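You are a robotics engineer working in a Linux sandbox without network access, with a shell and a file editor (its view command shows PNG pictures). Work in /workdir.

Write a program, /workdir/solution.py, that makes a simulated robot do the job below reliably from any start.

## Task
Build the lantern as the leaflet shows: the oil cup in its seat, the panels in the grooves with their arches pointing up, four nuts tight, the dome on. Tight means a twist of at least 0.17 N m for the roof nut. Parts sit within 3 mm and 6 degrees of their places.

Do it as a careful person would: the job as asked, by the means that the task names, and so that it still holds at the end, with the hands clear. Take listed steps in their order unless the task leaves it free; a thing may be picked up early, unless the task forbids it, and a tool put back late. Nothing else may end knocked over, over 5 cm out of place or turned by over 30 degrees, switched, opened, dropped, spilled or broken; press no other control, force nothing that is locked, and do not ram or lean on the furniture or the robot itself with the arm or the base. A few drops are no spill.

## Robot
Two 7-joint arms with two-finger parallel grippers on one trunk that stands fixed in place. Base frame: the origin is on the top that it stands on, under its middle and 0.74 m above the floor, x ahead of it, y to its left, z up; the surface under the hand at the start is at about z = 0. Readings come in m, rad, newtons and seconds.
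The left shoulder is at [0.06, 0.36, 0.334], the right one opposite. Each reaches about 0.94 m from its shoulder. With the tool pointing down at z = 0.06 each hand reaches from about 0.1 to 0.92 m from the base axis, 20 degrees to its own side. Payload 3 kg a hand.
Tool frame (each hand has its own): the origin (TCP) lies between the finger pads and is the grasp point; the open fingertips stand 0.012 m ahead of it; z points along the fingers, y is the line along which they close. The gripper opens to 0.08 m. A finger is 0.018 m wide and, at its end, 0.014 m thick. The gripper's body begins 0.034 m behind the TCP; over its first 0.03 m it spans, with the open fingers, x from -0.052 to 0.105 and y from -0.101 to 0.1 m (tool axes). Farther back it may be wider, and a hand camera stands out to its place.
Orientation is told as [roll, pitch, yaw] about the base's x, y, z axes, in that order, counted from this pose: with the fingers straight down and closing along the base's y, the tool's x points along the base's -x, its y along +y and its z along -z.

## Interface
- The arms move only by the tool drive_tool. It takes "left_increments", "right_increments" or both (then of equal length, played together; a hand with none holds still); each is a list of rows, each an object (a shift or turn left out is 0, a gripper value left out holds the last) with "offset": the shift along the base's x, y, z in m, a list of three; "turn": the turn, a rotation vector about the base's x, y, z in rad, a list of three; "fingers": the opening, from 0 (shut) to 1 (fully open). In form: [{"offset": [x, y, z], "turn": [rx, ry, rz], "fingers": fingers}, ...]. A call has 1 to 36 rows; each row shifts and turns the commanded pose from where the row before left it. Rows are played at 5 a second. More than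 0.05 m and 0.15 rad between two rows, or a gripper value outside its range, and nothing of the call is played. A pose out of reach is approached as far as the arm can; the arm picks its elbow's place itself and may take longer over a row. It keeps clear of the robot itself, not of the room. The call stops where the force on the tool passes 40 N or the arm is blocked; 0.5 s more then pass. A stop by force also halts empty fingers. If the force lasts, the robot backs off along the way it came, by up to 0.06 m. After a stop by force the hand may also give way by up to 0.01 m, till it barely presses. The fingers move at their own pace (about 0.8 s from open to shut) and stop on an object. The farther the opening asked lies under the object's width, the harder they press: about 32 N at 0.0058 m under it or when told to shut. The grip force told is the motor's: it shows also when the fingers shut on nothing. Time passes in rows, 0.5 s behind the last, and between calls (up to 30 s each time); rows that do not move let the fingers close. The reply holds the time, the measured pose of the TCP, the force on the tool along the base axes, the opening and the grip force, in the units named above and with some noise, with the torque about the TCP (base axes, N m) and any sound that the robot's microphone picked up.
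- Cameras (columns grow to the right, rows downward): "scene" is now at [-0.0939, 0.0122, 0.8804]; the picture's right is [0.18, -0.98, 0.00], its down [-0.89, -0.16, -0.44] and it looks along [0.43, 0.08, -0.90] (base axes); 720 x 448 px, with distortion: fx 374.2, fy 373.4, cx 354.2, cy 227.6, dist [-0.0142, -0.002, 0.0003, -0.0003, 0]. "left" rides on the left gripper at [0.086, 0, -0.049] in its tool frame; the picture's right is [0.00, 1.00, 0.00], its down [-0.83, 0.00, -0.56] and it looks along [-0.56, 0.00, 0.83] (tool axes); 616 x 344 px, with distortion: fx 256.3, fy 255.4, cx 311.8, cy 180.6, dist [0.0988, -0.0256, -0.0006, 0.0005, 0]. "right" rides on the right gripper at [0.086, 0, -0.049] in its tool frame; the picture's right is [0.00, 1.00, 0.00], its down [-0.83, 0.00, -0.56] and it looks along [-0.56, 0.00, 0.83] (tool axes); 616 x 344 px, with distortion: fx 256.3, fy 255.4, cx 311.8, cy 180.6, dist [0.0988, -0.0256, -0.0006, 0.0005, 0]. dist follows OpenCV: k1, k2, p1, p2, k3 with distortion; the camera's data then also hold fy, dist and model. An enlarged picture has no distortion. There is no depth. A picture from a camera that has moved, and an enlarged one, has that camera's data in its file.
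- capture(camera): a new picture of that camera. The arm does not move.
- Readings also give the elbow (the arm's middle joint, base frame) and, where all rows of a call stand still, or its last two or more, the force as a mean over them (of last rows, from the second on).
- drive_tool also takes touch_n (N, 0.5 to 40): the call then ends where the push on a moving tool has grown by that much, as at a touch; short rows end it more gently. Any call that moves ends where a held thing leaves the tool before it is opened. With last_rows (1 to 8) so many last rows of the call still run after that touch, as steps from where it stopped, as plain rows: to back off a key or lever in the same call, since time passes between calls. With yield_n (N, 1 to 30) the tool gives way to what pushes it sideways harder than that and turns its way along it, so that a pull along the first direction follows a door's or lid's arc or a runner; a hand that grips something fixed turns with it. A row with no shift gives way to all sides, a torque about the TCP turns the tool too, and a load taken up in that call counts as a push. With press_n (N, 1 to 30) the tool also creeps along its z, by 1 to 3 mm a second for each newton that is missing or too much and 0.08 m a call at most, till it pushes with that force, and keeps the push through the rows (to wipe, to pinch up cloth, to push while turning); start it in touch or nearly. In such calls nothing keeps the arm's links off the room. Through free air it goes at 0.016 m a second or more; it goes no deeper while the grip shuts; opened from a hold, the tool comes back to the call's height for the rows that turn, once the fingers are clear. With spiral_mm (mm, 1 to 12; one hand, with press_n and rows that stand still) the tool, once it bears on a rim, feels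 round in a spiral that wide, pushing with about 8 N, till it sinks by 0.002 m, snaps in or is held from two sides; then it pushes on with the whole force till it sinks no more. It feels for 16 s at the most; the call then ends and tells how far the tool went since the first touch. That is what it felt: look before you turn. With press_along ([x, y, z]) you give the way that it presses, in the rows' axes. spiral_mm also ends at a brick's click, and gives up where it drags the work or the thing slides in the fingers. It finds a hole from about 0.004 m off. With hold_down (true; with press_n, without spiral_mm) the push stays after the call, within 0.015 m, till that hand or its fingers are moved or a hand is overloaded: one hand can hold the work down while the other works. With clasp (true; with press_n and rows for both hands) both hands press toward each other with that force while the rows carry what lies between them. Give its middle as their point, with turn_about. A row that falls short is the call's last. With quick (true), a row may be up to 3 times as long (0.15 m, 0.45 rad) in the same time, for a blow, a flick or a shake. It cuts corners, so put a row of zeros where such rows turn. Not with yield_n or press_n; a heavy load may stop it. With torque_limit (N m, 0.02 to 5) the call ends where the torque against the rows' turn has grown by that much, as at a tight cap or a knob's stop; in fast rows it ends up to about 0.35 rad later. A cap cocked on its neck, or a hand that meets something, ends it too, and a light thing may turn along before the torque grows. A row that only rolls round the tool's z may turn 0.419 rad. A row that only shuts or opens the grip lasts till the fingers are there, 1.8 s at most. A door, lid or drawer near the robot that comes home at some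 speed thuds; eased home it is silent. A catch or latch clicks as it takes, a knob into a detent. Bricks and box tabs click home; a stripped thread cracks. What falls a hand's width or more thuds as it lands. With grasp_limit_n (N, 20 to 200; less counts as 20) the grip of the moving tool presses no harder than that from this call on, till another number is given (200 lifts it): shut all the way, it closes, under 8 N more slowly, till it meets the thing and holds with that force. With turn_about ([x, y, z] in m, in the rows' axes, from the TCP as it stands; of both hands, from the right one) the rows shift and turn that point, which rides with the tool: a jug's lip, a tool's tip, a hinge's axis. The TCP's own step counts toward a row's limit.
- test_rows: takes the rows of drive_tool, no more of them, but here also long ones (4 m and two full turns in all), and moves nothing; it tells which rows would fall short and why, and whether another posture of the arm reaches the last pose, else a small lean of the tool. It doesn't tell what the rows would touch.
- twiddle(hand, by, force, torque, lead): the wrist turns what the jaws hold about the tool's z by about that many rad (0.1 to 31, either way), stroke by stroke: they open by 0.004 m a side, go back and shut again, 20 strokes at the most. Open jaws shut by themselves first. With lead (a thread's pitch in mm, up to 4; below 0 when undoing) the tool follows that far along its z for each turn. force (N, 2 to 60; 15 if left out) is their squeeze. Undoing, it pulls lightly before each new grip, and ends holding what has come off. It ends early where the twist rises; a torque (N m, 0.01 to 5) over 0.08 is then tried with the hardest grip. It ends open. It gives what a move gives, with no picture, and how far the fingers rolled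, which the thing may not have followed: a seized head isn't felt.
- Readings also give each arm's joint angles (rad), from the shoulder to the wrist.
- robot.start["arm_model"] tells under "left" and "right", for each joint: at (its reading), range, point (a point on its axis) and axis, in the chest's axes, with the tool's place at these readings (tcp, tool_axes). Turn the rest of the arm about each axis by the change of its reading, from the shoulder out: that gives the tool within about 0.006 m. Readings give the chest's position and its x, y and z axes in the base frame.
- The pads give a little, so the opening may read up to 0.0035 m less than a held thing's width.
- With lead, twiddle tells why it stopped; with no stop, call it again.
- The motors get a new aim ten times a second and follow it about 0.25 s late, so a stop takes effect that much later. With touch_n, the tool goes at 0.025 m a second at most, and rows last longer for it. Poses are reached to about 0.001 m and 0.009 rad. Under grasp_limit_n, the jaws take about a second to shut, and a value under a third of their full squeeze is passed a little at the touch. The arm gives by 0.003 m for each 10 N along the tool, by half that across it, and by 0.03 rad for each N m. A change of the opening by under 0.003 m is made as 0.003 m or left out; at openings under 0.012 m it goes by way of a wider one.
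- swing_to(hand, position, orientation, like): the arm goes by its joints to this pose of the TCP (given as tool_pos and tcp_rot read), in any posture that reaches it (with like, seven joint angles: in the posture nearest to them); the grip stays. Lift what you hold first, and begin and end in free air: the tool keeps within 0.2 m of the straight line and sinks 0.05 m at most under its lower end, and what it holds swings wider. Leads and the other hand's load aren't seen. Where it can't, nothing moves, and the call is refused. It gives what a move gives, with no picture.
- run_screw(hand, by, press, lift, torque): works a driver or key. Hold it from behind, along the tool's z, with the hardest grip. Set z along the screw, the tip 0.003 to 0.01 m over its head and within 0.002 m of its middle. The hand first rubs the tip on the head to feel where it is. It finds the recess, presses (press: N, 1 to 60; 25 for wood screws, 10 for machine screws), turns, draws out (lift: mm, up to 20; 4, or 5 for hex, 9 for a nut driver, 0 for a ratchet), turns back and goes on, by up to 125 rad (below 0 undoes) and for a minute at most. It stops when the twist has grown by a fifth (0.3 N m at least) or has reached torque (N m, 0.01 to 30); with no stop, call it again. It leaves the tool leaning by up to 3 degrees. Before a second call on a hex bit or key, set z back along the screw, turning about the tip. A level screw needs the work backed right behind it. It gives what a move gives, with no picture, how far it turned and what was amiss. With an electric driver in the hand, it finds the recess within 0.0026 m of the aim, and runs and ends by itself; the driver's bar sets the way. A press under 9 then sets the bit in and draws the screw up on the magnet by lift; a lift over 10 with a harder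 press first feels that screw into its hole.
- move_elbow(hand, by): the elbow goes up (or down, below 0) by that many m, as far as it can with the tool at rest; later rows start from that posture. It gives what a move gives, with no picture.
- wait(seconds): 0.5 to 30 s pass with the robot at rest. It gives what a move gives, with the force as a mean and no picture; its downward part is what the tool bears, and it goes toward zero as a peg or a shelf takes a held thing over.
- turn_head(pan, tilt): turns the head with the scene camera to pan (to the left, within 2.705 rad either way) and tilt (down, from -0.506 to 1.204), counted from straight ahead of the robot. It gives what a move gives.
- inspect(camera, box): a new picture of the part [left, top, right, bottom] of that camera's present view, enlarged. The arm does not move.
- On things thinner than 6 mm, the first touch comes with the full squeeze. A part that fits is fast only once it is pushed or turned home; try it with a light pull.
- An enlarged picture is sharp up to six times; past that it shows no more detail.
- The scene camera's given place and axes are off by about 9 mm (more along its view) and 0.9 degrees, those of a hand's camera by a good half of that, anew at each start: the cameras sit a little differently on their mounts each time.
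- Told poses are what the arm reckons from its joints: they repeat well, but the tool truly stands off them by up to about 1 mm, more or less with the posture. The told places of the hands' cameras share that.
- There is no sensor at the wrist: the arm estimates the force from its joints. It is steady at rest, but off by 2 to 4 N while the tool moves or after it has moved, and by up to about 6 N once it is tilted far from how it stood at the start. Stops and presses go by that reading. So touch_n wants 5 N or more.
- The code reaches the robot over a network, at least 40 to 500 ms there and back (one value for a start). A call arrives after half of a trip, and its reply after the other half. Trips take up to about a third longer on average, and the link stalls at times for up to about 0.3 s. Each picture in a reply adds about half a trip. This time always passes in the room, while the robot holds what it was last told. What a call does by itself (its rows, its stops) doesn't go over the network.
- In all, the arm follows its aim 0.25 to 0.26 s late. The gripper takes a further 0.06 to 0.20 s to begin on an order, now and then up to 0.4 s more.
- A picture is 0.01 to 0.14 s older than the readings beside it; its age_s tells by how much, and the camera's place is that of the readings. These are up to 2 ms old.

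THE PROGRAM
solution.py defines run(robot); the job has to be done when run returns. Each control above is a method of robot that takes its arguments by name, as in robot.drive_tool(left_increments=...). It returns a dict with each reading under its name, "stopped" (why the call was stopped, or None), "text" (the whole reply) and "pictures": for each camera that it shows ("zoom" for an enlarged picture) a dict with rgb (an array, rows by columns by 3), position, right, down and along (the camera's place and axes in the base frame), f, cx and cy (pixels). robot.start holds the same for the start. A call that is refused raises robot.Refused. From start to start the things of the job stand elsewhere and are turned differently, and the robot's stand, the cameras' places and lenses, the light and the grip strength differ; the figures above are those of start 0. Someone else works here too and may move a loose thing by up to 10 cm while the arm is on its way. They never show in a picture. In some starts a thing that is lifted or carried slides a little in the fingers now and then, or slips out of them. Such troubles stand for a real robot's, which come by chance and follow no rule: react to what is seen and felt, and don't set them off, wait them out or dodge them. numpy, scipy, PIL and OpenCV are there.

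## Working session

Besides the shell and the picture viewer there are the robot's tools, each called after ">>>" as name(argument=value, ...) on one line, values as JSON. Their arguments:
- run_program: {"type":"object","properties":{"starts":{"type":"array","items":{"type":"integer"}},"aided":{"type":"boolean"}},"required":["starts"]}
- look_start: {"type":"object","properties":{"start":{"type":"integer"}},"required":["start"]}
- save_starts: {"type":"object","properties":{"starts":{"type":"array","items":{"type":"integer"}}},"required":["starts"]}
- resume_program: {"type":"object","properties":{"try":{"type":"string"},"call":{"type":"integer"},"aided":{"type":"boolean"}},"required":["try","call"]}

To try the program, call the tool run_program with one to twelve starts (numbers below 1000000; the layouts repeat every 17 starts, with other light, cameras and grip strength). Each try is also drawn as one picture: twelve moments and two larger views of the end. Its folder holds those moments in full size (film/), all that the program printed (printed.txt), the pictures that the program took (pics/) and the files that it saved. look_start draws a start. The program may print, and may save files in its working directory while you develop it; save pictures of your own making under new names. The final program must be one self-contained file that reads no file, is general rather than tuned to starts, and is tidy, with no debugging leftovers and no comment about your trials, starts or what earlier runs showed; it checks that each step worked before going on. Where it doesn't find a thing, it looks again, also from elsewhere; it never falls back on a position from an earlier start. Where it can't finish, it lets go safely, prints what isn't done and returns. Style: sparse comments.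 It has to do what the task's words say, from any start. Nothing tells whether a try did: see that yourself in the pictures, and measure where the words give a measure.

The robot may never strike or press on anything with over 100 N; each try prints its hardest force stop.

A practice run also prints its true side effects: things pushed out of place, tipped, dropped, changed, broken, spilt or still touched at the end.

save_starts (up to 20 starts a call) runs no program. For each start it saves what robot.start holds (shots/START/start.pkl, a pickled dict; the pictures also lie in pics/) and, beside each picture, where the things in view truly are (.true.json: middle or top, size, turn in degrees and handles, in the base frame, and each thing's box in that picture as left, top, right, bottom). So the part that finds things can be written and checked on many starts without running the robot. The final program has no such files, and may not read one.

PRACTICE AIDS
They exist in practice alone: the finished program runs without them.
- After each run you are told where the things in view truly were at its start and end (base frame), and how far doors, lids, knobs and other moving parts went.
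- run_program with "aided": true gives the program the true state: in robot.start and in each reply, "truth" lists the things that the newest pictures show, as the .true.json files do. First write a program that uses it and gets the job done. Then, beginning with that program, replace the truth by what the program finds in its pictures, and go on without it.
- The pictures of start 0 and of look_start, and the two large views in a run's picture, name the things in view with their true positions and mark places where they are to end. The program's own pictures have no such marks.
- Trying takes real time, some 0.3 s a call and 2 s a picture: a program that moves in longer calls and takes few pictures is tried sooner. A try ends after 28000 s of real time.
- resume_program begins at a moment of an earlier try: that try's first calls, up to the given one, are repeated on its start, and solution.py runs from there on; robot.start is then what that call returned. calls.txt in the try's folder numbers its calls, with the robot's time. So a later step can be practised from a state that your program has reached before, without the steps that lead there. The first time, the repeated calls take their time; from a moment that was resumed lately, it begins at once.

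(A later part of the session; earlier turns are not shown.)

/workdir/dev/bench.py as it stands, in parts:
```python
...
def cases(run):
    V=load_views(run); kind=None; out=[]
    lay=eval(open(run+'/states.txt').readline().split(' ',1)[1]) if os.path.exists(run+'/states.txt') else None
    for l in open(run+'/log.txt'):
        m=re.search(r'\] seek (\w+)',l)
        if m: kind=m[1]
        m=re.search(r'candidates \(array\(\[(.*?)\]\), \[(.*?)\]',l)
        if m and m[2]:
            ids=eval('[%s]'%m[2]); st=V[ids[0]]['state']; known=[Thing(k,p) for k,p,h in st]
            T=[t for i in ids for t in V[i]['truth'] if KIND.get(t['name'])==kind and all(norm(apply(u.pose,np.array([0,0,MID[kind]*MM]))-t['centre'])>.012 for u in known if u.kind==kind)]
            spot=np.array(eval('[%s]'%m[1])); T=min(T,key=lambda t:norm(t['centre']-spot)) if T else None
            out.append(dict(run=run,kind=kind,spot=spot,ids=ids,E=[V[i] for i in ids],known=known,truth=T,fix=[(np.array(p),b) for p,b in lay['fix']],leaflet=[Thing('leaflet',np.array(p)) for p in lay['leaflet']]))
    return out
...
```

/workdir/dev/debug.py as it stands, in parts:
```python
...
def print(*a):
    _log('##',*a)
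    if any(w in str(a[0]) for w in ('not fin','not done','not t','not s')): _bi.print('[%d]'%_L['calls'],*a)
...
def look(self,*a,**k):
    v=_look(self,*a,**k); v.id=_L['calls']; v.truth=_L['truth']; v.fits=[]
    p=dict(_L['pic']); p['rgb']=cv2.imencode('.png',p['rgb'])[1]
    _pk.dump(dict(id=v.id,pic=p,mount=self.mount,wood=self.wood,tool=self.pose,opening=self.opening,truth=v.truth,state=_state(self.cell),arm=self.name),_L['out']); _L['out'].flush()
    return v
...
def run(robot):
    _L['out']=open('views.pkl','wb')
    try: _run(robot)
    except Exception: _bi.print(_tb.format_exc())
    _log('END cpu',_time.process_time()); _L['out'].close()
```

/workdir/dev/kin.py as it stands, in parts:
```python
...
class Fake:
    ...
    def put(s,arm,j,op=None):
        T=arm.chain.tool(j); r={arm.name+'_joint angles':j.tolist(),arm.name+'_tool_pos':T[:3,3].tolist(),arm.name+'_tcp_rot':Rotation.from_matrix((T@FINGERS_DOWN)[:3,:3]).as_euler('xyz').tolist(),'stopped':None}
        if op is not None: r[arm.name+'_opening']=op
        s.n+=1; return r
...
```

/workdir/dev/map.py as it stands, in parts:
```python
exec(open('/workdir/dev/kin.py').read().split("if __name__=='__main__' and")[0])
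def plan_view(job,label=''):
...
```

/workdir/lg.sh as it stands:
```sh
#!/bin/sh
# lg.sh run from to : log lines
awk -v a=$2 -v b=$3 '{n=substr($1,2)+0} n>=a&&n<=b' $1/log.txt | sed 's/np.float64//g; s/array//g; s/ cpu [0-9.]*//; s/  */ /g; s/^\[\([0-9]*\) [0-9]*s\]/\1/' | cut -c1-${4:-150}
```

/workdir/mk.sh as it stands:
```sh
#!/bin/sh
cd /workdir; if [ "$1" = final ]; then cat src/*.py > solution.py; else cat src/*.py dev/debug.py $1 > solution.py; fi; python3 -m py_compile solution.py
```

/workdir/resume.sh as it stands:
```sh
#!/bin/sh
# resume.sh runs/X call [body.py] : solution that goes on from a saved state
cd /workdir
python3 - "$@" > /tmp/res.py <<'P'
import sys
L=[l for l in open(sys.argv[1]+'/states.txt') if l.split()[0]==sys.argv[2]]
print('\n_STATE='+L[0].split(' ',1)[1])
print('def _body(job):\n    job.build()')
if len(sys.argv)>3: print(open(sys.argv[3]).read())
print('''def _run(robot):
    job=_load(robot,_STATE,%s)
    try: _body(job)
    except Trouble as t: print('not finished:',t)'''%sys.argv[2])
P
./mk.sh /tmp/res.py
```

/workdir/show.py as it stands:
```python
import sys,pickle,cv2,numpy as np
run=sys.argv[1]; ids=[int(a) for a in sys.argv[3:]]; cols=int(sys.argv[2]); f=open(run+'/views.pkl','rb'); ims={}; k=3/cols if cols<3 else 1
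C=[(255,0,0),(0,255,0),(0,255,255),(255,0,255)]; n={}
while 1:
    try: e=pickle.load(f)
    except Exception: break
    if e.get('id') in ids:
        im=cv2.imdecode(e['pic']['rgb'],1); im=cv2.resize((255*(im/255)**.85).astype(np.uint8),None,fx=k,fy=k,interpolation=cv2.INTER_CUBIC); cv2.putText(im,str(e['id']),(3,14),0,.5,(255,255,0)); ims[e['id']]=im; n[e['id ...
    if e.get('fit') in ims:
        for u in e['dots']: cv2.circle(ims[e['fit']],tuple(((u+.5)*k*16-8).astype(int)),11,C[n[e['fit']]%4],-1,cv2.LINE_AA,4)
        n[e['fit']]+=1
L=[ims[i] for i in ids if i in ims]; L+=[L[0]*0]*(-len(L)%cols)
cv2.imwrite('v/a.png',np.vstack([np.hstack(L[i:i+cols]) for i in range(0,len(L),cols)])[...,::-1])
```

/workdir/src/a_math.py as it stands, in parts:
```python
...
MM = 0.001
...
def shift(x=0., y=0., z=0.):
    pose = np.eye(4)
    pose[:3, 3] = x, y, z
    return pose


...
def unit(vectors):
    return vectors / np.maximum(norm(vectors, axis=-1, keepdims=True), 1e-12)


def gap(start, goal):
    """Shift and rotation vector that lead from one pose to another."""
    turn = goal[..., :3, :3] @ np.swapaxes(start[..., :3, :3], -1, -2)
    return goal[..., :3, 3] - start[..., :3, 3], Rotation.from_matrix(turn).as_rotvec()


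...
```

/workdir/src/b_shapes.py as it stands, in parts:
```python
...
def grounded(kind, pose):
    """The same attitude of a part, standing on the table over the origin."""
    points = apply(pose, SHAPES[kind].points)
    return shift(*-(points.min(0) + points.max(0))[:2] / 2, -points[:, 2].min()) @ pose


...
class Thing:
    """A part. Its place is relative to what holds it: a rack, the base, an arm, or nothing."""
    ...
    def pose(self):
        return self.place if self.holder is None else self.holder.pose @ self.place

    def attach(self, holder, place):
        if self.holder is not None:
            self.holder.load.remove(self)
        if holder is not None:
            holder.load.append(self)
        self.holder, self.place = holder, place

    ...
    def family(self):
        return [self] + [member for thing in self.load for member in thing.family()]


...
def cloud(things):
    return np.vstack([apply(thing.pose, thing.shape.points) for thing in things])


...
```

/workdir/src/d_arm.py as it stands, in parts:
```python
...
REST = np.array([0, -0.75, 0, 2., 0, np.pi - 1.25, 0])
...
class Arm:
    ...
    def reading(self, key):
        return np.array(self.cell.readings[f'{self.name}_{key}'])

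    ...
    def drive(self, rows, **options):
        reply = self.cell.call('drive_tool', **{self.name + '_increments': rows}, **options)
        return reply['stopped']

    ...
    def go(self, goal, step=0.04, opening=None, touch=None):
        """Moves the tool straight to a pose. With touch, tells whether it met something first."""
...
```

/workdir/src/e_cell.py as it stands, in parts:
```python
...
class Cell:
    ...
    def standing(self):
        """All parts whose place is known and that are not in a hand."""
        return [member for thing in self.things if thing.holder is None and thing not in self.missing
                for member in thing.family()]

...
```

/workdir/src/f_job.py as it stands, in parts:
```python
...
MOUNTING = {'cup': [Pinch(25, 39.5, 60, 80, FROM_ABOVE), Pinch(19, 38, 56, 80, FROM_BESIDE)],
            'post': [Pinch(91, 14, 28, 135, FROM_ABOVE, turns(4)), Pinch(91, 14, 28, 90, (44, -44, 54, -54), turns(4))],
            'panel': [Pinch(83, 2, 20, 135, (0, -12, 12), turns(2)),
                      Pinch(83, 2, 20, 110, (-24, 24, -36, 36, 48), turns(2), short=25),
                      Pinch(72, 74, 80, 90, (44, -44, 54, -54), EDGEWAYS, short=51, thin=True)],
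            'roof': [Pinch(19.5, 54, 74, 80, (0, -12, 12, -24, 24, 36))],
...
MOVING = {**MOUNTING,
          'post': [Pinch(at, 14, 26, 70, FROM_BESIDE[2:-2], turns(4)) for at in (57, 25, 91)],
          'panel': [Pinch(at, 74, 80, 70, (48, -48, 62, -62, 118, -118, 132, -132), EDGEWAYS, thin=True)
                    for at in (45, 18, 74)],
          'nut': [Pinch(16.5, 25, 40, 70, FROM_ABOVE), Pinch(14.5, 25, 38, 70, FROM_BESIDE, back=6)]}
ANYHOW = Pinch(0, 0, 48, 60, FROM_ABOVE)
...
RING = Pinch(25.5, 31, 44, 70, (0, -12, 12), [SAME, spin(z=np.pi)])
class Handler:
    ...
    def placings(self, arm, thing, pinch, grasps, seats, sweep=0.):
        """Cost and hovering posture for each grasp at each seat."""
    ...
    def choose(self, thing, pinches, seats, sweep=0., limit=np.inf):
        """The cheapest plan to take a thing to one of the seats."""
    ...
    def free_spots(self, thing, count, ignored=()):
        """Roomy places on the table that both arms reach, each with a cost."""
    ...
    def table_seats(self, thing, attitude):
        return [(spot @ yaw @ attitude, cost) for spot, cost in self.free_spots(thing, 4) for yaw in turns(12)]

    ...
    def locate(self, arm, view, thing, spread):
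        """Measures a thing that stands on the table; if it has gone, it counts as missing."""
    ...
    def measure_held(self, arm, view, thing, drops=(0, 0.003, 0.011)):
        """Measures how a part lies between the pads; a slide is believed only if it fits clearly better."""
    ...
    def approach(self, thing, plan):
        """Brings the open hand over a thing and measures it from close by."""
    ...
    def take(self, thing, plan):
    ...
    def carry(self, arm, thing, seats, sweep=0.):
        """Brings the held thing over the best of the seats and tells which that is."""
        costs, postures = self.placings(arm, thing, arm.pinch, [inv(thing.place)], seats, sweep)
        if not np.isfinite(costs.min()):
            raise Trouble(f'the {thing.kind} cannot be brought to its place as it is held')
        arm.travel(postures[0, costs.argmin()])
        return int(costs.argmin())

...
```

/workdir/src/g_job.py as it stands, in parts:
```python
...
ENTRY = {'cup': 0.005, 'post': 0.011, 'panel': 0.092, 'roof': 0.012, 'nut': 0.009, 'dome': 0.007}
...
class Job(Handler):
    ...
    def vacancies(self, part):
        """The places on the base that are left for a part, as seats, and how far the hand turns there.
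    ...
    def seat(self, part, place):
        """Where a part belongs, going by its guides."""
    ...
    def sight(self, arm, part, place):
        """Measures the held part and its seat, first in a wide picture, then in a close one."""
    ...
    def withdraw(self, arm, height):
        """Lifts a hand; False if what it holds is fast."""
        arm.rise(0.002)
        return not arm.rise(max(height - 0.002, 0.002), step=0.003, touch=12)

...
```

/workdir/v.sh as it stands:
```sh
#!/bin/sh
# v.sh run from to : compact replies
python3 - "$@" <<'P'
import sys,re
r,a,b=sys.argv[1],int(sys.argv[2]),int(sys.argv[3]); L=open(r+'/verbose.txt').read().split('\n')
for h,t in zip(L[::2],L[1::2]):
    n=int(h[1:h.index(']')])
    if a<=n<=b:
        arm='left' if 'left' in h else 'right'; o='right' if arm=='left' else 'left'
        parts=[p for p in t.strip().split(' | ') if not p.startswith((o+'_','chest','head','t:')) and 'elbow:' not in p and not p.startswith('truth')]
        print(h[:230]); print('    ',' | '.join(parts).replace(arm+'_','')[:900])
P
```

```bash
cd /workdir; ./lg.sh runs/035_start6 345 445 | grep -E "post\*" | awk 'NR%6==0' ; grep -n "choose ('panel'\|choose ('roof'" runs/034_start15/log.txt | cut -c1-150; cat > /tmp/b.py <<'E'
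def _body(job):
    part=[p for p in job.parts if p.holder is not job.base][0]
    places,seats,sweep=job.vacancies(part)
    plan=job.choose(part,MOUNTING[part.kind],seats,sweep)
    job.approach(part,plan); job.take(part,plan)
    arm=plan.arm; place=places[job.carry(arm,part,seats,sweep)]
    view = arm.look(cloud(job.base.family() + [part]))
    job.measure_held(arm, view, part); job.locate(arm, view, job.base, 0.012)
    e=ENTRY[part.kind]-arm.pinch.short
    for off in [(0,0),(2,0),(-2,0),(0,2),(0,-2),(2,2),(-3,0),(3,0),(0,3)]:
        def aim(h):
            goal=job.seat(part,place)@inv(part.place)
            return shift(*(off[0]*MM*unit(goal[:2,0])+off[1]*MM*unit(goal[:2,1])),h+arm.pinch.short)@goal
        arm.go(aim(e+0.012),step=0.03); job.sight(arm,part,place)
        for h in (0.008,0.005,0.002): arm.go(aim(e+h))
        met=arm.go(aim(e-0.008 if e>0.03 else -0.004),step=0.002,touch=6)
        a=gap(aim(0),arm.pose)[0]/MM; t0=job.cell.readings['t']; s=None
        if met and a[2]>4:
            s=arm.drive([{}]*3,press_n=8,press_along=[0,0,-1],spiral_mm=4)
        print('not t',off,a.round(1),(gap(aim(0),arm.pose)[0]/MM).round(1),round(job.cell.readings['t']-t0,1),s and s[30:130],arm.reading('contact_force'),arm.reading('wrist_torque'))
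        job.withdraw(arm,e+0.012-gap(aim(0),arm.pose)[0][2])
E
```

```text
358 fit v358 post* 0.72 mv [0.9 0.2 0. ] [ 0.4 -0.2 -0.1] err [1.8 2.2 0.2] -0.4 tilt 0.5/1
368 fit v368 post* 0.62 mv [-1.1 -1.9 0. ] [-1.1 0.6 -0.1] err [ 1.7 0.9 -3.4] -1.0 tilt 1.4/0
378 fit v378 post* 0.67 mv [-0.1 -0.5 0. ] [-0.2 0.1 -0. ] err [ 1.1 1.2 -2.9] -0.3 tilt 0.2/2
387 fit v387 post* 0.71 mv [-0. -0.1 0. ] [-0. -0. -0.] err [ 1.3 0.6 -2.9] -1.1 tilt 0.1/2
397 fit v397 post* 0.72 mv [ 0.5 -0. 0. ] [ 0.2 -0. -0.1] err [ 1.1 0.7 -3. ] -0.3 tilt 0.6/2
407 fit v407 post* 0.69 mv [-1. -0.4 0. ] [-0.4 0.3 0. ] err [ 1.7 0.9 -2.3] -1.3 tilt 0.2/2
417 fit v417 post* 0.83 mv [ 0.1 -0.2 0. ] [-0.2 -0.2 -0. ] err [ 1.2 0.7 -1. ] -1.4 tilt 0.1/1
427 fit v427 post* 0.76 mv [-0.3 -0.3 -0. ] [-0.2 0.3 -0.1] err [ 1.1 0.8 -0.5] -0.7 tilt 0.3/1
437 fit v437 post* 0.78 mv [ 0.4 -0.4 0. ] [ 0. -0.1 -0.1] err [ 2.2 0.7 -0.7] -1.4 tilt 0.3/1
18:[23 21s] choose ('panel', 1.47, 'left', array([-0.26,  0.09,  0.19,  2.25,  0.25,  0.86, -1.95]), 'pinch 0 tilt 12') cpu 0.7
19:[23 21s] choose ('panel', 1.54, 'left', array([-0.31, -0.01,  0.22,  2.38,  0.28,  0.84,  1.15]), 'pinch 0 tilt 12') cpu 0.7
20:[23 21s] choose ('panel', 1.87, 'left', array([-0.28, -0.12,  0.17,  2.51,  0.3 ,  0.83, -2.04]), 'pinch 0 tilt 12') cpu 0.9
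21:[23 21s] choose ('panel', 1.83, 'left', array([-0.3 , -0.23,  0.17,  2.62,  0.33,  0.83, -2.08]), 'pinch 0 tilt 12') cpu 1.0
23:[23 21s] choose ('roof', 0.68, 'right', array([ 0.79,  0.25, -0.11,  2.46,  0.06,  0.44, -2.28]), 'pinch 0 tilt 0') cpu 1.6
302:[308 479s] choose ('panel', 1.47, 'left', array([-0.25,  0.09,  0.18,  2.25,  0.25,  0.86, -1.95]), 'pinch 0 tilt 12') cpu 0.7
329:[335 519s] choose ('panel', 1.33, 'left', array([-0.06, -0.02, -0.03,  2.39,  0.27,  0.84,  1.15]), 'pinch 0 tilt 12') cpu 1.1
356:[361 557s] choose ('panel', 1.65, 'left', array([ 0.03, -0.12, -0.14,  2.5 ,  0.26,  0.82, -2.  ]), 'pinch 0 tilt 12') cpu 1.7
383:[386 593s] choose ('panel', 1.71, 'left', array([-0.28, -0.22,  0.16,  2.62,  0.32,  0.83,  1.07]), 'pinch 0 tilt 12') cpu 1.3
410:[412 632s] choose ('roof', 0.68, 'right', array([ 0.66,  0.25,  0.02,  2.46, -0.01,  0.43, -0.65]), 'pinch 0 tilt 0') cpu 1.6
```

```bash
cd /workdir; ./resume.sh runs/034_start15 308 /tmp/b.py
```

```text
(no output)
```

>>> resume_program(try="034_start15", call=308, aided=true)

```text
start 15: the program ran to its end; ended at 624 s after 97 calls; force stops 0; side effects: jl panel3 is still touched; picture: runs/036_start15/film.png
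truly, at the start (base frame, m): lantern base middle [0.293, 0.132, 0.009], turned 10.0 degrees; oil cup middle [0.248, -0.086, 0.013], turned 48.0 degrees; lantern roof middle [0.435, -0.057, 0.009], turned 77.0 degrees; grooved post middle [0.273, 0.396, 0.064], turned -101.0 degrees; pierced panel middle [0.461, 0.39, 0.052], turned -98.0 degrees; grooved post middle [0.263, 0.345, 0.064], turned -101.0 degrees; pierced panel middle [0.501, 0.384, 0.052], turned -98.0 degrees; grooved post middle [0.253, 0.294, 0.064], turned -101.0 degrees; pierced panel middle [0.541, 0.379, 0.052], turned -98.0 degrees; grooved post middle [0.243, 0.243, 0.064], turned -101.0 degrees; pierced panel middle [0.58, 0.373, 0.052], turned -98.0 degrees; lantern dome middle [0.415, -0.308, 0.039], turned 165.0 degrees; roof nut middle [0.329, -0.168, 0.012], turned 11.0 degrees; roof nut middle [0.399, -0.205, 0.012], turned -77.0 degrees; roof nut middle [0.433, 0.16, 0.012], turned 38.0 degrees; roof nut middle [0.474, -0.234, 0.012], turned 74.0 degrees
truly, at the end (base frame, m): lantern base middle [0.293, 0.132, 0.009], turned 10.0 degrees; oil cup middle [0.292, 0.133, 0.026], turned -62.0 degrees; lantern roof middle [0.435, -0.057, 0.009], turned 77.0 degrees; grooved post middle [0.341, 0.099, 0.06], turned 100.0 degrees; pierced panel middle [0.463, 0.389, 0.051], turned -98.0 degrees; grooved post middle [0.326, 0.18, 0.06], turned -170.0 degrees; pierced panel middle [0.502, 0.384, 0.051], turned -98.0 degrees; grooved post middle [0.245, 0.166, 0.06], turned -80.0 degrees; pierced panel middle [0.542, 0.378, 0.052], turned -98.0 degrees; grooved post middle [0.26, 0.085, 0.06], turned 10.0 degrees; pierced panel middle [0.299, 0.089, 0.159], turned -169.0 degrees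; lantern dome middle [0.415, -0.308, 0.039], turned 165.0 degrees; roof nut middle [0.321, -0.141, 0.017], turned -91.0 degrees; roof nut middle [0.622, 0.04, 0.017], turned 86.0 degrees; roof nut middle [0.523, 0.062, 0.017], turned 56.0 degrees; roof nut middle [0.521, 0.159, 0.017], turned 30.0 degrees
[329] not t (0, 0) [ 0.4  0.7 82.9] [ 0.4  0.7 82.9] 0.0 None [-0.9  0.4  0.2] [-0.1  -0.13  0.18]
[338] not t (2, 0) [ 0.5 -1.  84. ] [ 0.5 -1.  84. ] 0.0 None [-0.7  0.8  0.5] [-0.02 -0.03  0.04]
[347] not t (-2, 0) [ 0.2  0.6 83.6] [ 0.2  0.6 83.6] 0.0 None [ 0.3 -0.4 -0.1] [0.05 0.01 0.1 ]
[356] not t (0, 2) [ 0.1 -0.2 83.7] [ 0.1 -0.2 83.7] 0.0 None [-0.9  0.3  2. ] [ 0.09 -0.04  0.  ]
[365] not t (0, -2) [-0.1  0.2 83.8] [-0.1  0.2 83.8] 0.0 None [1.1 0.8 1.2] [-0.1  -0.03  0.05]
[375] not t (2, 2) [ 0.1  0.  92. ] [-0.7  0.5 12.1] 12.7 None [-0.5  2.1  0.9] [-0.12 -0.25 -0.06]
[384] not t (-3, 0) [-0.1 -0.2 84.1] [-0.1 -0.2 84.1] 0.0 None [ 0.3 -0.5  0.7] [-0.08  0.1   0.15]
[393] not t (3, 0) [ 0.4  0.7 83.8] [ 0.4  0.7 83.8] 0.0 None [0.3 0.8 0.8] [-0.11  0.11  0.02]
[403] not t (0, 3) [-0.2 -0.5 92.4] [ 0.3 -0.8 91.9] 17.1 None [0.4 0.6 8.2] [-0.01  0.23 -0.04]
```

```bash
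cd /workdir; ./lg.sh runs/034_start8 757 790 170 | grep -v "fit v7[56]"; ./v.sh runs/034_start8 762 784 | cut -c1-250 | tail -40
```

```text
761 ## panel left [ 1. 0.4 91.2] [ 1.7 1.7 -0.1]
763 ## trouble: the panel does not go into its place
763 recover panel
768 set_down right panel 
768 ## trouble: the panel cannot be brought to its place as it is held
768 recover panel
770 set_down right panel 
770 ## trouble: the panel cannot be brought to its place as it is held
770 recover panel
772 set_down right panel 
772 ## trouble: the panel cannot be brought to its place as it is held
772 recover panel
774 set_down right panel 
774 ## trouble: the panel cannot be brought to its place as it is held
774 recover panel
776 set_down right panel 
776 ## trouble: the panel cannot be brought to its place as it is held
776 recover panel
778 set_down right panel 
778 ## trouble: the panel cannot be brought to its place as it is held
778 recover panel
780 set_down right panel 
780 ## trouble: the panel cannot be brought to its place as it is held
780 recover panel
782 set_down right panel 
782 ## trouble: the panel cannot be brought to its place as it is held
782 ## not finished: too many troubles in one step
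784 set_down right panel 
784 ## the right hand stays where it is: the panel cannot be brought to its place as it is held
784 ## not done: a panel is not in its place
784 ## not done: a panel is not in its place
784 ## not done: a panel is not in its place
784 ## not done: a roof is not in its place
784 ## not done: a nut is not tight
784 ## not done: a nut is not tight
784 ## not done: a nut is not tight
784 ## not done: a nut is not tight
784 ## not done: a dome is not in its place
784 END
[765] drive_tool {'right_increments': '1 rows sum [0 0 0] [0. 0. 0.] [0.0]'} 
     tool_pos: [0.3908, -0.0146, 0.1995] | tcp_rot: [0.004, -0.035, 1.145] | contact_force: [1.4, 1.2, -2.2] | mean force: [1.41, 1.22, -2.17] | wrist_torque: [-0.11, 0.09, 0.04] | opening: 0.002 | grasp_force: 26.0 | joint angles: [0.648, -0.012, 0.
[766] drive_tool {'right_increments': '1 rows sum [0. 0. 2.] [0. 0. 0.] []'} 
     tool_pos: [0.3907, -0.0148, 0.2013] | tcp_rot: [0.004, -0.035, 1.145] | contact_force: [1.3, 1.2, -2.1] | wrist_torque: [-0.04, 0.13, -0.07] | opening: 0.002 | grasp_force: 25.9 | joint angles: [0.648, -0.017, 0.157, 2.477, 0.028, 0.651, -0.363]
[767] drive_tool {'right_increments': '6 rows sum [ 0.  0. 18.] [0. 0. 0.] []', 'touch_n': 12} 
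     tool_pos: [0.3904, -0.0147, 0.2198] | tcp_rot: [0.004, -0.035, 1.145] | contact_force: [0.9, 0.6, -4.0] | wrist_torque: [-0.02, -0.03, 0.13] | opening: 0.002 | grasp_force: 26.4 | joint angles: [0.648, -0.056, 0.157, 2.463, 0.035, 0.702, -0.367]
[768] drive_tool {'right_increments': '1 rows sum [0.  0.  0.2] [0. 0. 0.] []'} 
     tool_pos: [0.3904, -0.0147, 0.2196] | tcp_rot: [0.004, -0.035, 1.145] | contact_force: [0.9, 0.7, -3.9] | wrist_torque: [-0.03, -0.02, 0.12] | opening: 0.002 | grasp_force: 26.3 | joint angles: [0.648, -0.054, 0.157, 2.463, 0.035, 0.702, -0.367]
[769] drive_tool {'left_increments': '1 rows sum [0 0 0] [0. 0. 0.] [1.0]'} 
     tool_pos: [0.3314, 0.36, 0.614] | tcp_rot: [0.0, 0.002, -0.721] | contact_force: [-0.3, -1.6, 0.5] | mean force: [-0.33, -1.54, 0.54] | wrist_torque: [0.15, -0.14, 0.05] | opening: 0.0801 | grasp_force: 0.0 | joint angles: [0.016, -0.749, -0.007
[770] drive_tool {'right_increments': '1 rows sum [0 0 0] [0. 0. 0.] [0.0]'} 
     tool_pos: [0.3904, -0.0147, 0.2196] | tcp_rot: [0.004, -0.035, 1.145] | contact_force: [0.9, 0.7, -4.0] | mean force: [0.86, 0.69, -3.97] | wrist_torque: [-0.03, -0.02, 0.12] | opening: 0.002 | grasp_force: 25.7 | joint angles: [0.648, -0.056, 0
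[771] drive_tool {'left_increments': '1 rows sum [0 0 0] [0. 0. 0.] [1.0]'} 
     tool_pos: [0.3314, 0.36, 0.614] | tcp_rot: [0.0, 0.002, -0.721] | contact_force: [-0.3, -1.5, 0.6] | mean force: [-0.33, -1.51, 0.57] | wrist_torque: [0.13, -0.16, 0.07] | opening: 0.0801 | grasp_force: 0.0 | joint angles: [0.016, -0.749, -0.007
[772] drive_tool {'right_increments': '1 rows sum [0 0 0] [0. 0. 0.] [0.0]'} 
     tool_pos: [0.3904, -0.0147, 0.2196] | tcp_rot: [0.004, -0.035, 1.145] | contact_force: [0.8, 0.7, -3.9] | mean force: [0.87, 0.73, -3.97] | wrist_torque: [-0.04, -0.03, 0.12] | opening: 0.002 | grasp_force: 26.0 | joint angles: [0.648, -0.056, 0
[773] drive_tool {'left_increments': '1 rows sum [0 0 0] [0. 0. 0.] [1.0]'} 
     tool_pos: [0.3314, 0.36, 0.614] | tcp_rot: [0.0, 0.002, -0.721] | contact_force: [-0.3, -1.5, 0.6] | mean force: [-0.3, -1.52, 0.62] | wrist_torque: [0.14, -0.14, 0.04] | opening: 0.0801 | grasp_force: 0.0 | joint angles: [0.016, -0.749, -0.007,
[774] drive_tool {'right_increments': '1 rows sum [0 0 0] [0. 0. 0.] [0.0]'} 
     tool_pos: [0.3904, -0.0147, 0.2196] | tcp_rot: [0.004, -0.035, 1.145] | contact_force: [0.8, 0.7, -4.0] | mean force: [0.87, 0.73, -3.96] | wrist_torque: [-0.03, -0.02, 0.12] | opening: 0.002 | grasp_force: 26.2 | joint angles: [0.648, -0.056, 0
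[775] drive_tool {'left_increments': '1 rows sum [0 0 0] [0. 0. 0.] [1.0]'} 
     tool_pos: [0.3314, 0.36, 0.614] | tcp_rot: [0.0, 0.002, -0.721] | contact_force: [-0.3, -1.5, 0.6] | mean force: [-0.33, -1.48, 0.62] | wrist_torque: [0.15, -0.16, 0.04] | opening: 0.0801 | grasp_force: 0.1 | joint angles: [0.016, -0.749, -0.007
[776] drive_tool {'right_increments': '1 rows sum [0 0 0] [0. 0. 0.] [0.0]'} 
     tool_pos: [0.3904, -0.0147, 0.2196] | tcp_rot: [0.004, -0.035, 1.145] | contact_force: [0.9, 0.7, -4.0] | mean force: [0.91, 0.74, -3.94] | wrist_torque: [-0.04, -0.02, 0.12] | opening: 0.002 | grasp_force: 26.0 | joint angles: [0.648, -0.056, 0
[777] drive_tool {'left_increments': '1 rows sum [0 0 0] [0. 0. 0.] [1.0]'} 
     tool_pos: [0.3314, 0.36, 0.614] | tcp_rot: [0.0, 0.002, -0.721] | contact_force: [-0.3, -1.5, 0.7] | mean force: [-0.34, -1.49, 0.66] | wrist_torque: [0.14, -0.16, 0.05] | opening: 0.0801 | grasp_force: 0.1 | joint angles: [0.016, -0.749, -0.007
[778] drive_tool {'right_increments': '1 rows sum [0 0 0] [0. 0. 0.] [0.0]'} 
     tool_pos: [0.3904, -0.0147, 0.2196] | tcp_rot: [0.004, -0.035, 1.145] | contact_force: [0.9, 0.8, -3.9] | mean force: [0.91, 0.75, -3.94] | wrist_torque: [-0.04, -0.03, 0.12] | opening: 0.002 | grasp_force: 26.2 | joint angles: [0.648, -0.056, 0
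[779] drive_tool {'left_increments': '1 rows sum [0 0 0] [0. 0. 0.] [1.0]'} 
     tool_pos: [0.3314, 0.36, 0.614] | tcp_rot: [0.0, 0.002, -0.721] | contact_force: [-0.3, -1.5, 0.7] | mean force: [-0.32, -1.49, 0.71] | wrist_torque: [0.15, -0.15, 0.05] | opening: 0.0801 | grasp_force: 0.1 | joint angles: [0.016, -0.749, -0.007
[780] drive_tool {'right_increments': '1 rows sum [0 0 0] [0. 0. 0.] [0.0]'} 
     tool_pos: [0.3904, -0.0147, 0.2196] | tcp_rot: [0.004, -0.035, 1.145] | contact_force: [1.0, 0.8, -3.9] | mean force: [0.95, 0.78, -3.96] | wrist_torque: [-0.04, -0.02, 0.12] | opening: 0.002 | grasp_force: 25.7 | joint angles: [0.648, -0.056, 0
[781] drive_tool {'left_increments': '1 rows sum [0 0 0] [0. 0. 0.] [1.0]'} 
     tool_pos: [0.3314, 0.36, 0.614] | tcp_rot: [0.0, 0.002, -0.721] | contact_force: [-0.2, -1.5, 0.8] | mean force: [-0.25, -1.45, 0.75] | wrist_torque: [0.15, -0.14, 0.04] | opening: 0.0801 | grasp_force: 0.0 | joint angles: [0.016, -0.749, -0.007
[782] drive_tool {'right_increments': '1 rows sum [0 0 0] [0. 0. 0.] [0.0]'} 
     tool_pos: [0.3904, -0.0147, 0.2196] | tcp_rot: [0.004, -0.035, 1.145] | contact_force: [1.0, 0.7, -4.1] | mean force: [0.97, 0.77, -3.97] | wrist_torque: [-0.04, -0.02, 0.12] | opening: 0.002 | grasp_force: 25.7 | joint angles: [0.648, -0.056, 0
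[783] drive_tool {'left_increments': '1 rows sum [0 0 0] [0. 0. 0.] [1.0]'} 
     tool_pos: [0.3314, 0.36, 0.614] | tcp_rot: [0.0, 0.002, -0.721] | contact_force: [-0.2, -1.5, 0.8] | mean force: [-0.26, -1.48, 0.8] | wrist_torque: [0.16, -0.15, 0.03] | opening: 0.0801 | grasp_force: 0.0 | joint angles: [0.016, -0.749, -0.007,
[784] drive_tool {'right_increments': '1 rows sum [0 0 0] [0. 0. 0.] [0.0]'} 
     tool_pos: [0.3904, -0.0147, 0.2196] | tcp_rot: [0.004, -0.035, 1.145] | contact_force: [1.0, 0.7, -4.0] | mean force: [1.0, 0.77, -4.0] | wrist_torque: [-0.03, -0.01, 0.13] | opening: 0.002 | grasp_force: 26.1 | joint angles: [0.648, -0.056, 0.1
```

```bash
cd /workdir; cat dev/lib.py; cat dev/kin.py; cat dev/faults.py
```

```text
import glob,pickle,sys,time
for f in sorted(glob.glob('/workdir/src/*.py')): exec(compile(open(f).read(),f,'exec'))
np.set_printoptions(precision=2,suppress=True,linewidth=170)
def paint(v,P,k=2,col=(255,0,0),im=None,gamma=.75):
    if im is None: im=cv2.resize((255*(v.rgb/255)**gamma).astype(np.uint8),None,fx=k,fy=k,interpolation=cv2.INTER_CUBIC)
    for u in v.project(P):
        if np.all(np.abs(u)<5000): cv2.circle(im,tuple(((u+.5)*k*16-8).astype(int)),12,col,-1,cv2.LINE_AA,4)
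    return im
def sheet(ims,cols,f='/workdir/v/a.png'):
    h=max(i.shape[0] for i in ims); w=max(i.shape[1] for i in ims)
    ims=[np.pad(i,((0,h-i.shape[0]),(0,w-i.shape[1]),(0,0))) for i in ims]; ims+=[ims[0]*0]*(-len(ims)%cols)
    cv2.imwrite(f,np.vstack([np.hstack(ims[i:i+cols]) for i in range(0,len(ims),cols)])[...,::-1])
def six(M): return np.r_[M[:3,3],Rotation.from_matrix(M[:3,:3]).as_rotvec()]
def M6(x): return shift(*x[:3])@spin(*x[3:])
def tool_of(pic): 
    T=np.eye(4); T[:3,3],T[:3,:3]=pic['pose']; return T
KIND={'lantern base':'base','oil cup':'cup','lantern roof':'roof','lantern dome':'dome','roof nut':'nut','grooved post':'post','pierced panel':'panel','post rack':'post rack','panel rack':'panel rack'}
def true_things(truth):
    out=[]; by={}
    for t in truth: by.setdefault(t['name'],[]).append(t)
    for n,L in by.items():
        k=KIND.get(n)
        if k in('post','panel'):
            if len(L)==4: out.append(Thing(k+' rack',shift(*np.mean([t['centre'] for t in L],0)[:2])@spin(z=L[0]['yaw']*DEG)))
        elif k and 'rack' not in k:
            for t in L:
                T=shift(*t['centre'][:2])@spin(z=t['yaw']*DEG)
                out.append(Thing(k,T@shift(-.0167,0,.0132)@spin(y=93*DEG) if k=='nut' else T))
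    return out
def all_truth(V):
    out=[]
    for pic in V.values():
        for t in pic['truth']:
            if not any(u['name']==t['name'] and norm(np.subtract(u['centre'],t['centre']))<.01 for u in out): out.append(t)
    return out
def finger_mount(pic):
    T=tool_of(pic); mount=SAME
    for it in range(3):
        v=View(pic,mount); P,W=v.dots(apply(T,np.vstack([PAD_EDGES,PAD_EDGES*[1,-1,1]])),500)
        mv,sup=v.align(P,W,frame(T[:3,3],v.pose[:3,:3].T),np.array([.01,.01,.018,.03,.03,.03])/(1+it)); mount=mount@inv(v.pose)@inv(mv)@v.pose
    return mount
def wood_of(v):
    g=np.stack(np.meshgrid(np.arange(.2,.5,.005),np.arange(-.4,.45,.005),0),-1).reshape(-1,3); u=v.project(g); u=u[v.shows(u)].astype(int)
    return np.median(v.tints()[u[:,1],u[:,0]],0)
def load_views(run):
    f=open(run+'/views.pkl','rb'); V={}
    while 1:
        try: e=pickle.load(f)
        except Exception: break
        if 'id' in e: V[e['id']]=e
    return V
def view_of(e):
    p=dict(e['pic']); p['rgb']=cv2.imdecode(p['rgb'],1); v=View(p,e['mount']); v.wood=e['wood']
    v.fingers=[Thing('finger', e['tool'] @ side @ shift(y=e['opening'] / 2)) for side in turns(2)]; return v
# kinematic harness: python3 dev/kin.py [-v] seeds   (seed<17: real layout; else a shuffled one)
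import os; os.environ['OMP_NUM_THREADS']=os.environ['OPENBLAS_NUM_THREADS']='1'
exec(open('/workdir/dev/lib.py').read())
import builtins,traceback
S=pickle.load(open('/workdir/dev/layouts.pkl','rb')); VERB='-v' in sys.argv; OUT=[]
def print(*a):
    s=' '.join(('%.2f'%x if isinstance(x,float) else str(x)) for x in a)
    if VERB: builtins.print('   ',s)
    if s.startswith(('trouble','not ','the ','site cost','!')) and s not in OUT[-2:]: OUT.append(s)
class Fake:
    class Refused(Exception): pass
    def __init__(s,n): s.start=pickle.load(open('/workdir/shots/%d/start.pkl'%n,'rb')); s.n=0
    def put(s,arm,j,op=None):
        T=arm.chain.tool(j); r={arm.name+'_joint angles':j.tolist(),arm.name+'_tool_pos':T[:3,3].tolist(),arm.name+'_tcp_rot':Rotation.from_matrix((T@FINGERS_DOWN)[:3,:3]).as_euler('xyz').tolist(),'stopped':None}
        if op is not None: r[arm.name+'_opening']=op
        s.n+=1; return r
    def swing_to(s,hand,position,orientation,like): return s.put(s.job.cell.arms[hand=='right'],np.array(like))
    def twiddle(s,**k): return {'stopped':'twist'}
    def drive_tool(s,left_increments=None,right_increments=None,**k):
        c=s.job.cell; arm=c.arms[left_increments is None]; T=arm.pose; j=arm.joints; op=arm.opening
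        for row in left_increments or right_increments:
            if norm(row.get('offset',[0]))>.05 or norm(row.get('turn',[0]))>.419: raise s.Refused('long row')
            R=spin(*row.get('turn',[0,0,0])); T=T.copy(); T[:3,:3]=R[:3,:3]@T[:3,:3]; T[:3,3]+=row.get('offset',[0,0,0])
            if 'fingers' in row: op=max(row['fingers']*.08,s.width if row['fingers']==0 else 0)
            j=arm.chain.solve(j[None],T[None],12)[0][0]
            b=hand_balls(op); sp=placed(arm.chain.tool(j),b); d=(np.minimum(distance(sp,c.boxes([s.target])),sp[:,2])-b[:,3])
            col=(distance(sp,c.columns)-b[:,3]).min(); a=arm.room(j,c.boxes(),c.other(arm).joints).min()
            if d[8:].min()<-.001 or d[:8].min()<-.004 or a<0 or col<0: print('!clash %s %s hand %.0f finger %.0f arm %.0f col %.0f'%(s.target.kind,sys._getframe(4).f_code.co_name,d[8:].min()/MM,d[:8].min()/MM,a/MM,col/MM))
        return s.put(arm,j,op)
Arm.look=lambda s,*a,**k:None
for n in('locate','measure_held','sight','verify'): setattr(Job,n,lambda s,*a:None)
Job.refine=lambda s,*a:1; Job.find_grooves=lambda s,*a:False
turn_right_way=lambda *a:False
def _seek(s,p): s.cell.missing.remove(p); p.move(shift(*p.pose[:2,3])@grounded(p.kind,p.pose)); p.move(p.pose if resting(p) is None else resting(p))
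Job.seek=_seek
def wrap(name,pre):
    f=getattr(Job,name)
    def g(s,*a,**k): pre(s,*a); return f(s,*a,**k)
    setattr(Job,name,g)
def _ap(s,t,plan):
    r=s.cell.robot; r.target=t; r.width=plan.pinch.width or .025
    print('approach',t.kind,plan.arm.name,plan.cost,'tilt %.0f'%(tilt_of(t.pose@plan.grasp)/DEG),t.pose[:3,3])
    if plan.cost>(3.5 if upright(t) else 5.5): print('!dear',t.kind,plan.cost)
wrap('approach',lambda s,t,p:(_ap(s,t,p),p.pinch is ANYHOW and print('!anyhow'))); wrap('rake',lambda s,t:print('!rake',t.kind,t.pose[:3,3])); wrap('drag',lambda s,p,w:print('!drag',(w[:2]*100).round()))
wrap('set_down',lambda s,a,t,seats,*r:(t.kind!='nut' or upright(t) or seats[0][0][2,2]<.5) and print('!moved',t.kind,t.pose[:2,3]))
_tr=Arm.travel
def travel(s,goal):
    try: _tr(s,goal)
    except Trouble:
        pickle.dump((s.name,s.joints,goal,[(t.kind,t.place) for t in s.load],s.opening,s.cell.boxes(),s.cell.other(s).joints),open('/tmp/way%d.pkl'%(time.time()%1e5),'wb')); raise
Arm.travel=travel
def make(seed):
    global RANDOM; RANDOM=np.random.default_rng(seed)
    n=seed%17; d=S[n]; r=Fake(n); job=r.job=Job(r); c=job.cell; E=c.arms+[job.base]+job.racks+job.parts
    for t,(h,p) in zip(E[2:],d['things']): t.attach(None if h is None else E[h],np.array(p))
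    c.things=[E[k] for k in d['listed']]; c.far,c.left,c.right=d['edges']; c.leaflet=[Thing('leaflet',np.array(p)) for p in d['leaflet']]
    c.fixtures=[(np.array(p),tuple(b)) for p,b in d['fix']]; c.fixtures[2:4]=[(shift(-0.01), (0.06, 0.05, 0.05, 0, 0.9)), (SAME, (0.07, 0.07, 0.07, 0, 0.03))]
    for a in c.arms: c.readings.update(r.put(a,REST,.08))
    rg=np.random.default_rng(seed)
    if seed>=17:
        for t in c.things*2:
            b=t.pose
            for _ in range(50):
                w=rg.normal(size=2); w*=rg.uniform(0,.07)/norm(w); t.move(shift(*w)@shift(*b[:2,3])@spin(z=rg.uniform(-3,3)*(.05 if t.load else 1))@shift(*-b[:2,3])@b)
                P=placed(t.pose,filling(t))
                if distance(P,c.boxes(t.family())).min()>.035 and distance(P,c.columns).min()>.03 and .14<t.pose[0,3]<.6: break
            else: t.move(b)
    return job,rg
def go(seed):
    job,rg=make(seed); t=time.time(); OUT.clear()
    try: job.make_ready(); job.build(); job.leave()
    except Trouble as e: print('not finished:',e)
    except Exception: builtins.print(traceback.format_exc())
    builtins.print(seed,'OK' if all(map(job.settled,job.parts)) else 'FAIL','%ds'%(time.time()-t),job.cell.robot.n,' | '.join(OUT)[:700],flush=True)
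if __name__=='__main__' and 'kin.py' in sys.argv[0]:
    import multiprocessing as mp
    seeds=[k for a in sys.argv[1:] if a!='-v' for k in (range(*map(int,a.split(':'))) if ':' in a else [int(a)])]
    with mp.Pool(2) as p: p.map(go,seeds,1)

# ---- development: let parts go on purpose to exercise the recovery
_F=dict(rg=np.random.default_rng(int(_time.time())),due=None,count={})
_ODDS={'cup':.6,'post':.5,'panel':.5,'roof':.5,'nut':.15,'dome':.6}; _SPAN=(1,9)
_call2=Cell.call
def call(self,name,**k):
    arm=next((a for a in self.arms if a.load and (k.get('hand')==a.name or a.name+'_increments' in k)),None); rg=_F['rg']
    if arm and name in('drive_tool','swing_to'):
        t=arm.load[0]
        if _F.get('thing') is not t:
            _F['thing']=t; _F['due']=rg.integers(*_SPAN) if rg.random()<_ODDS[t.kind] and not _F['count'].get(t) else None
        if _F['due'] is not None:
            _F['due']-=1
            if _F['due']<0:
                key=arm.name+'_increments'; _F['due']=None; _F['count'][t]=1
                if name=='drive_tool' and any('offset' in r for r in k[key]): _call2(self,name,**{**k,key:k[key][:rg.integers(1,len(k[key])+1)]})
                _log('## FAULT',t.kind,(t.pose[:3,3]/MM).round())
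                _call2(self,'drive_tool',**{key:[{'fingers':min(1,(arm.opening+.004)/.08)}]+[{}]*3})
                r=dict(_call2(self,'drive_tool',**{key:[{'fingers':0}]})); r['stopped']='the held thing left the tool (injected)'; return r
    elif not any(a.load for a in self.arms): _F['thing']=None
    return _call2(self,name,**k)
Cell.call=call
```

```bash
cd /workdir; cat > dev/st.py <<'E'
# load a saved state into the kinematic harness: from_state(run, call)
import sys; sys.argv=['x']+sys.argv[1:]
exec(open('/workdir/dev/kin.py').read())
_PINCHES=[None,ANYHOW,RING]+[p for d in(MOUNTING,MOVING) for L in d.values() for p in L]
def from_state(run,call):
    d=eval([l for l in open(run+'/states.txt') if l.split()[0]==str(call)][0].split(' ',1)[1])
    n=int(run.split('start')[1])%17; r=Fake(n); job=r.job=Job(r); c=job.cell; E=c.arms+[job.base]+job.racks+job.parts
    for t,(h,p) in zip(E[2:],d['things']): t.attach(None if h is None else E[h],np.array(p))
    c.things=[E[k] for k in d['listed']]; c.missing=[E[k] for k in d['missing']]; c.far,c.left,c.right=d['edges']; c.leaflet=[Thing('leaflet',np.array(p)) for p in d['leaflet']]
    c.fixtures=[(np.array(p),tuple(b)) for p,b in d['fix']]
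    for a in c.arms: c.readings.update(r.put(a,REST,.08))
    for a,(p,w,n) in zip(c.arms,d.get('holds',[])): a.pinch,a.width,a.patience=_PINCHES[p],w,n
    return job
E
cat > /tmp/t.py <<'E'
exec(open('/workdir/dev/st.py').read())
VERB=True
job=from_state('runs/034_start8',768); arm=job.cell.arms[1]; c=job.cell
c.readings.update(c.robot.put(arm,np.array([0.648, -0.054, 0.157, 2.463, 0.035, 0.702, -0.367]),.002))
t=arm.load[0]; print(t.place,t.pose,arm.pose)
seats=job.table_seats(t,grounded('panel',t.pose)); print(seats[0],len(seats))
print(job.placings(arm,t,arm.pinch,[inv(t.place)],seats)[0])
E
python3 /tmp/t.py
```

```text
    [[ 1.    0.01 -0.04  0.  ]
 [ 0.01 -1.   -0.    0.  ]
 [-0.04  0.   -1.    0.08]
 [ 0.    0.    0.    1.  ]] [[-0.42  0.91  0.01  0.39]
 [-0.91 -0.42  0.01 -0.02]
 [ 0.01 -0.    1.    0.14]
 [ 0.    0.    0.    1.  ]] [[-0.41 -0.91  0.01  0.39]
 [-0.91  0.41  0.03 -0.01]
 [-0.03  0.   -1.    0.22]
 [ 0.    0.    0.    1.  ]]
    (array([[-0.42,  0.91,  0.01,  0.6 ],
       [-0.91, -0.42,  0.01,  0.32],
       [ 0.01, -0.  ,  1.  ,  0.  ],
       [ 0.  ,  0.  ,  0.  ,  1.  ]]), np.float64(0.8262606290718963)) 48
    [[inf inf inf inf inf inf inf inf inf inf inf inf inf inf inf inf inf inf inf inf inf inf inf inf inf inf inf inf inf inf inf inf inf inf inf inf inf inf inf inf inf
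  inf inf inf inf inf inf inf]]
```

```bash
cd /workdir; cat >> /tmp/t.py <<'E'
print([(s[:2,3],round(k,2)) for s,k in job.free_spots(t,8)])
for th in job.cell.standing():
    if th.holder is None: print(th.kind,th.pose[:2,3])
print(c.far,c.left,c.right)
E
python3 /tmp/t.py | tail -13
```

```text
    [[inf inf inf inf inf inf inf inf inf inf inf inf inf inf inf inf inf inf inf inf inf inf inf inf inf inf inf inf inf inf inf inf inf inf inf inf inf inf inf inf inf
  inf inf inf inf inf inf inf]]
    [(array([0.6 , 0.32]), np.float64(0.83)), (array([0.36, 0.44]), np.float64(0.99)), (array([0.62, 0.4 ]), np.float64(1.18)), (array([0.4 , 0.38]), np.float64(1.31)), (array([ 0.22, -0.12]), np.float64(1.35)), (array([0.52, 0.08]), np.float64(1.38)), (array([0.3, 0.4]), np.float64(1.48)), (array([0.6 , 0.08]), np.float64(1.52))]
    base [0.35 0.01]
    post rack [0.17 0.2 ]
    panel rack [0.41 0.22]
    roof [ 0.59 -0.15]
    nut [0.6  0.18]
    nut [ 0.58 -0.  ]
    nut [ 0.35 -0.17]
    nut [0.5  0.44]
    dome [ 0.28 -0.25]
    0.74 0.62 -0.78
```

```bash
cd /workdir; ./lg.sh runs/034_start6 202 219 170; ./lg.sh runs/034_start8 200 217 170; python3 show.py runs/034_start6 2 218 208; cp v/a.png v/b.png;  python3 show.py runs/034_start8 2 216 206; python3 -c "
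import cv2,numpy as np
cv2.imwrite('v/a.png',np.vstack([cv2.imread('v/b.png'),cv2.imread('v/a.png')]))"
```

```text
202 fit v202 nut 0.64 mv [ 0.4 -0. 0. ] [0. 0. 0.] err [ 0.2 -0.9 -0.3] 0.0 tilt 0.0/0
202 prepare nut
202 make_room nut
202 stand_up nut 
202 choose ('nut', 4.37, 'left', ([ 0.92, 0.65, 0.14, 1.77, 0.18, 1.21, -2.73]), 'pinch 1 tilt 31')
202 approach nut 
207 fit v207 nut 0.36 mv [-8.4 3. 0. ] [-0. -0. 3.] err [-7.6 4.4 0.3] 0.0 tilt 93.0/93
209 fit v209 nut 0.31 mv [ 4.4 -1.1 0. ] [ 0. 0. -2.1] err [-3.5 2.7 0.3] 0.0 tilt 93.0/93
209 take nut 
215 set_down left nut 
218 fit v218 nut* 0.16 mv [0.7 0.5 0.5] [-0. -0. -0.] err [ 0.9 -1.8 -3.4] 0.0 tilt 15.8/16
218 fit v218 nut* 0.16 mv [ 0. 0. -0.4] [ 0. 0. -0.] err [ 0.2 -2.3 -7.3] 0.0 tilt 15.8/16
218 fit v218 nut* 0.23 mv [0.6 0.9 0.9] [-0. -0. -0.] err [ 0.8 -1.4 -6.4] 0.0 tilt 15.8/16
218 fit v218 nut* 0.23 mv [0. 0. 2.] [ 0. 0. -0.] err [ 0.2 -2.3 -13. ] 0.0 tilt 15.8/16
218 fit v218 nut* 0.28 mv [0.5 0.7 0.7] [-0. -0. -0.] err [ 0.7 -1.6 -12.3] 0.0 tilt 15.8/16
218 ## trouble: the nut cannot be made out in the fingers
218 recover 
203 fit v203 nut 0.52 mv [ 4.4 1.3 -0. ] [-0. 0. -0.5] err [-1.1 2.5 0.3] 0.0 tilt 93.0/90
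203 prepare nut
203 make_room nut
203 stand_up nut 
203 choose ('nut', 4.25, 'left', ([ 0.6 , 0.84, 0.05, 1.41, 0.03, 1.44, -3.03]), 'pinch 1 tilt 31')
203 approach nut 
205 fit v205 nut 0.37 mv [-8. 5.9 0. ] [-0. 0. 1.8] err [-9.9 6.7 0.3] 0.0 tilt 93.0/93
207 fit v207 nut 0.32 mv [ 0.3 -0.1 0. ] [ 0. -0. -1.2] err [-9.8 6.3 0.3] 0.0 tilt 93.0/93
207 take nut 
213 set_down left nut 
216 fit v216 nut* 0.24 mv [0.5 0.8 0.9] [-0. 0. -0.] err [-1.2 -1.8 -9.7] 0.0 tilt 16.1/16
216 fit v216 nut* 0.22 mv [ 0. -0. -5.] [0. 0. 0.] err [ -1.7 -2.5 -18.7] 0.0 tilt 16.1/16
216 fit v216 nut* 0.22 mv [0.1 0.1 0.1] [ 0. -0. -0.] err [ -1.7 -2.5 -18.6] 0.0 tilt 16.1/16
216 fit v216 nut* 0.21 mv [ 0. -0. 2.9] [0. 0. 0.] err [ -1.7 -2.5 -18.8] 0.0 tilt 16.1/16
216 fit v216 nut* 0.21 mv [0.1 0. 0.1] [ 0. -0. -0.] err [ -1.7 -2.5 -18.7] 0.0 tilt 16.1/16
216 ## trouble: the nut cannot be made out in the fingers
216 recover 
```

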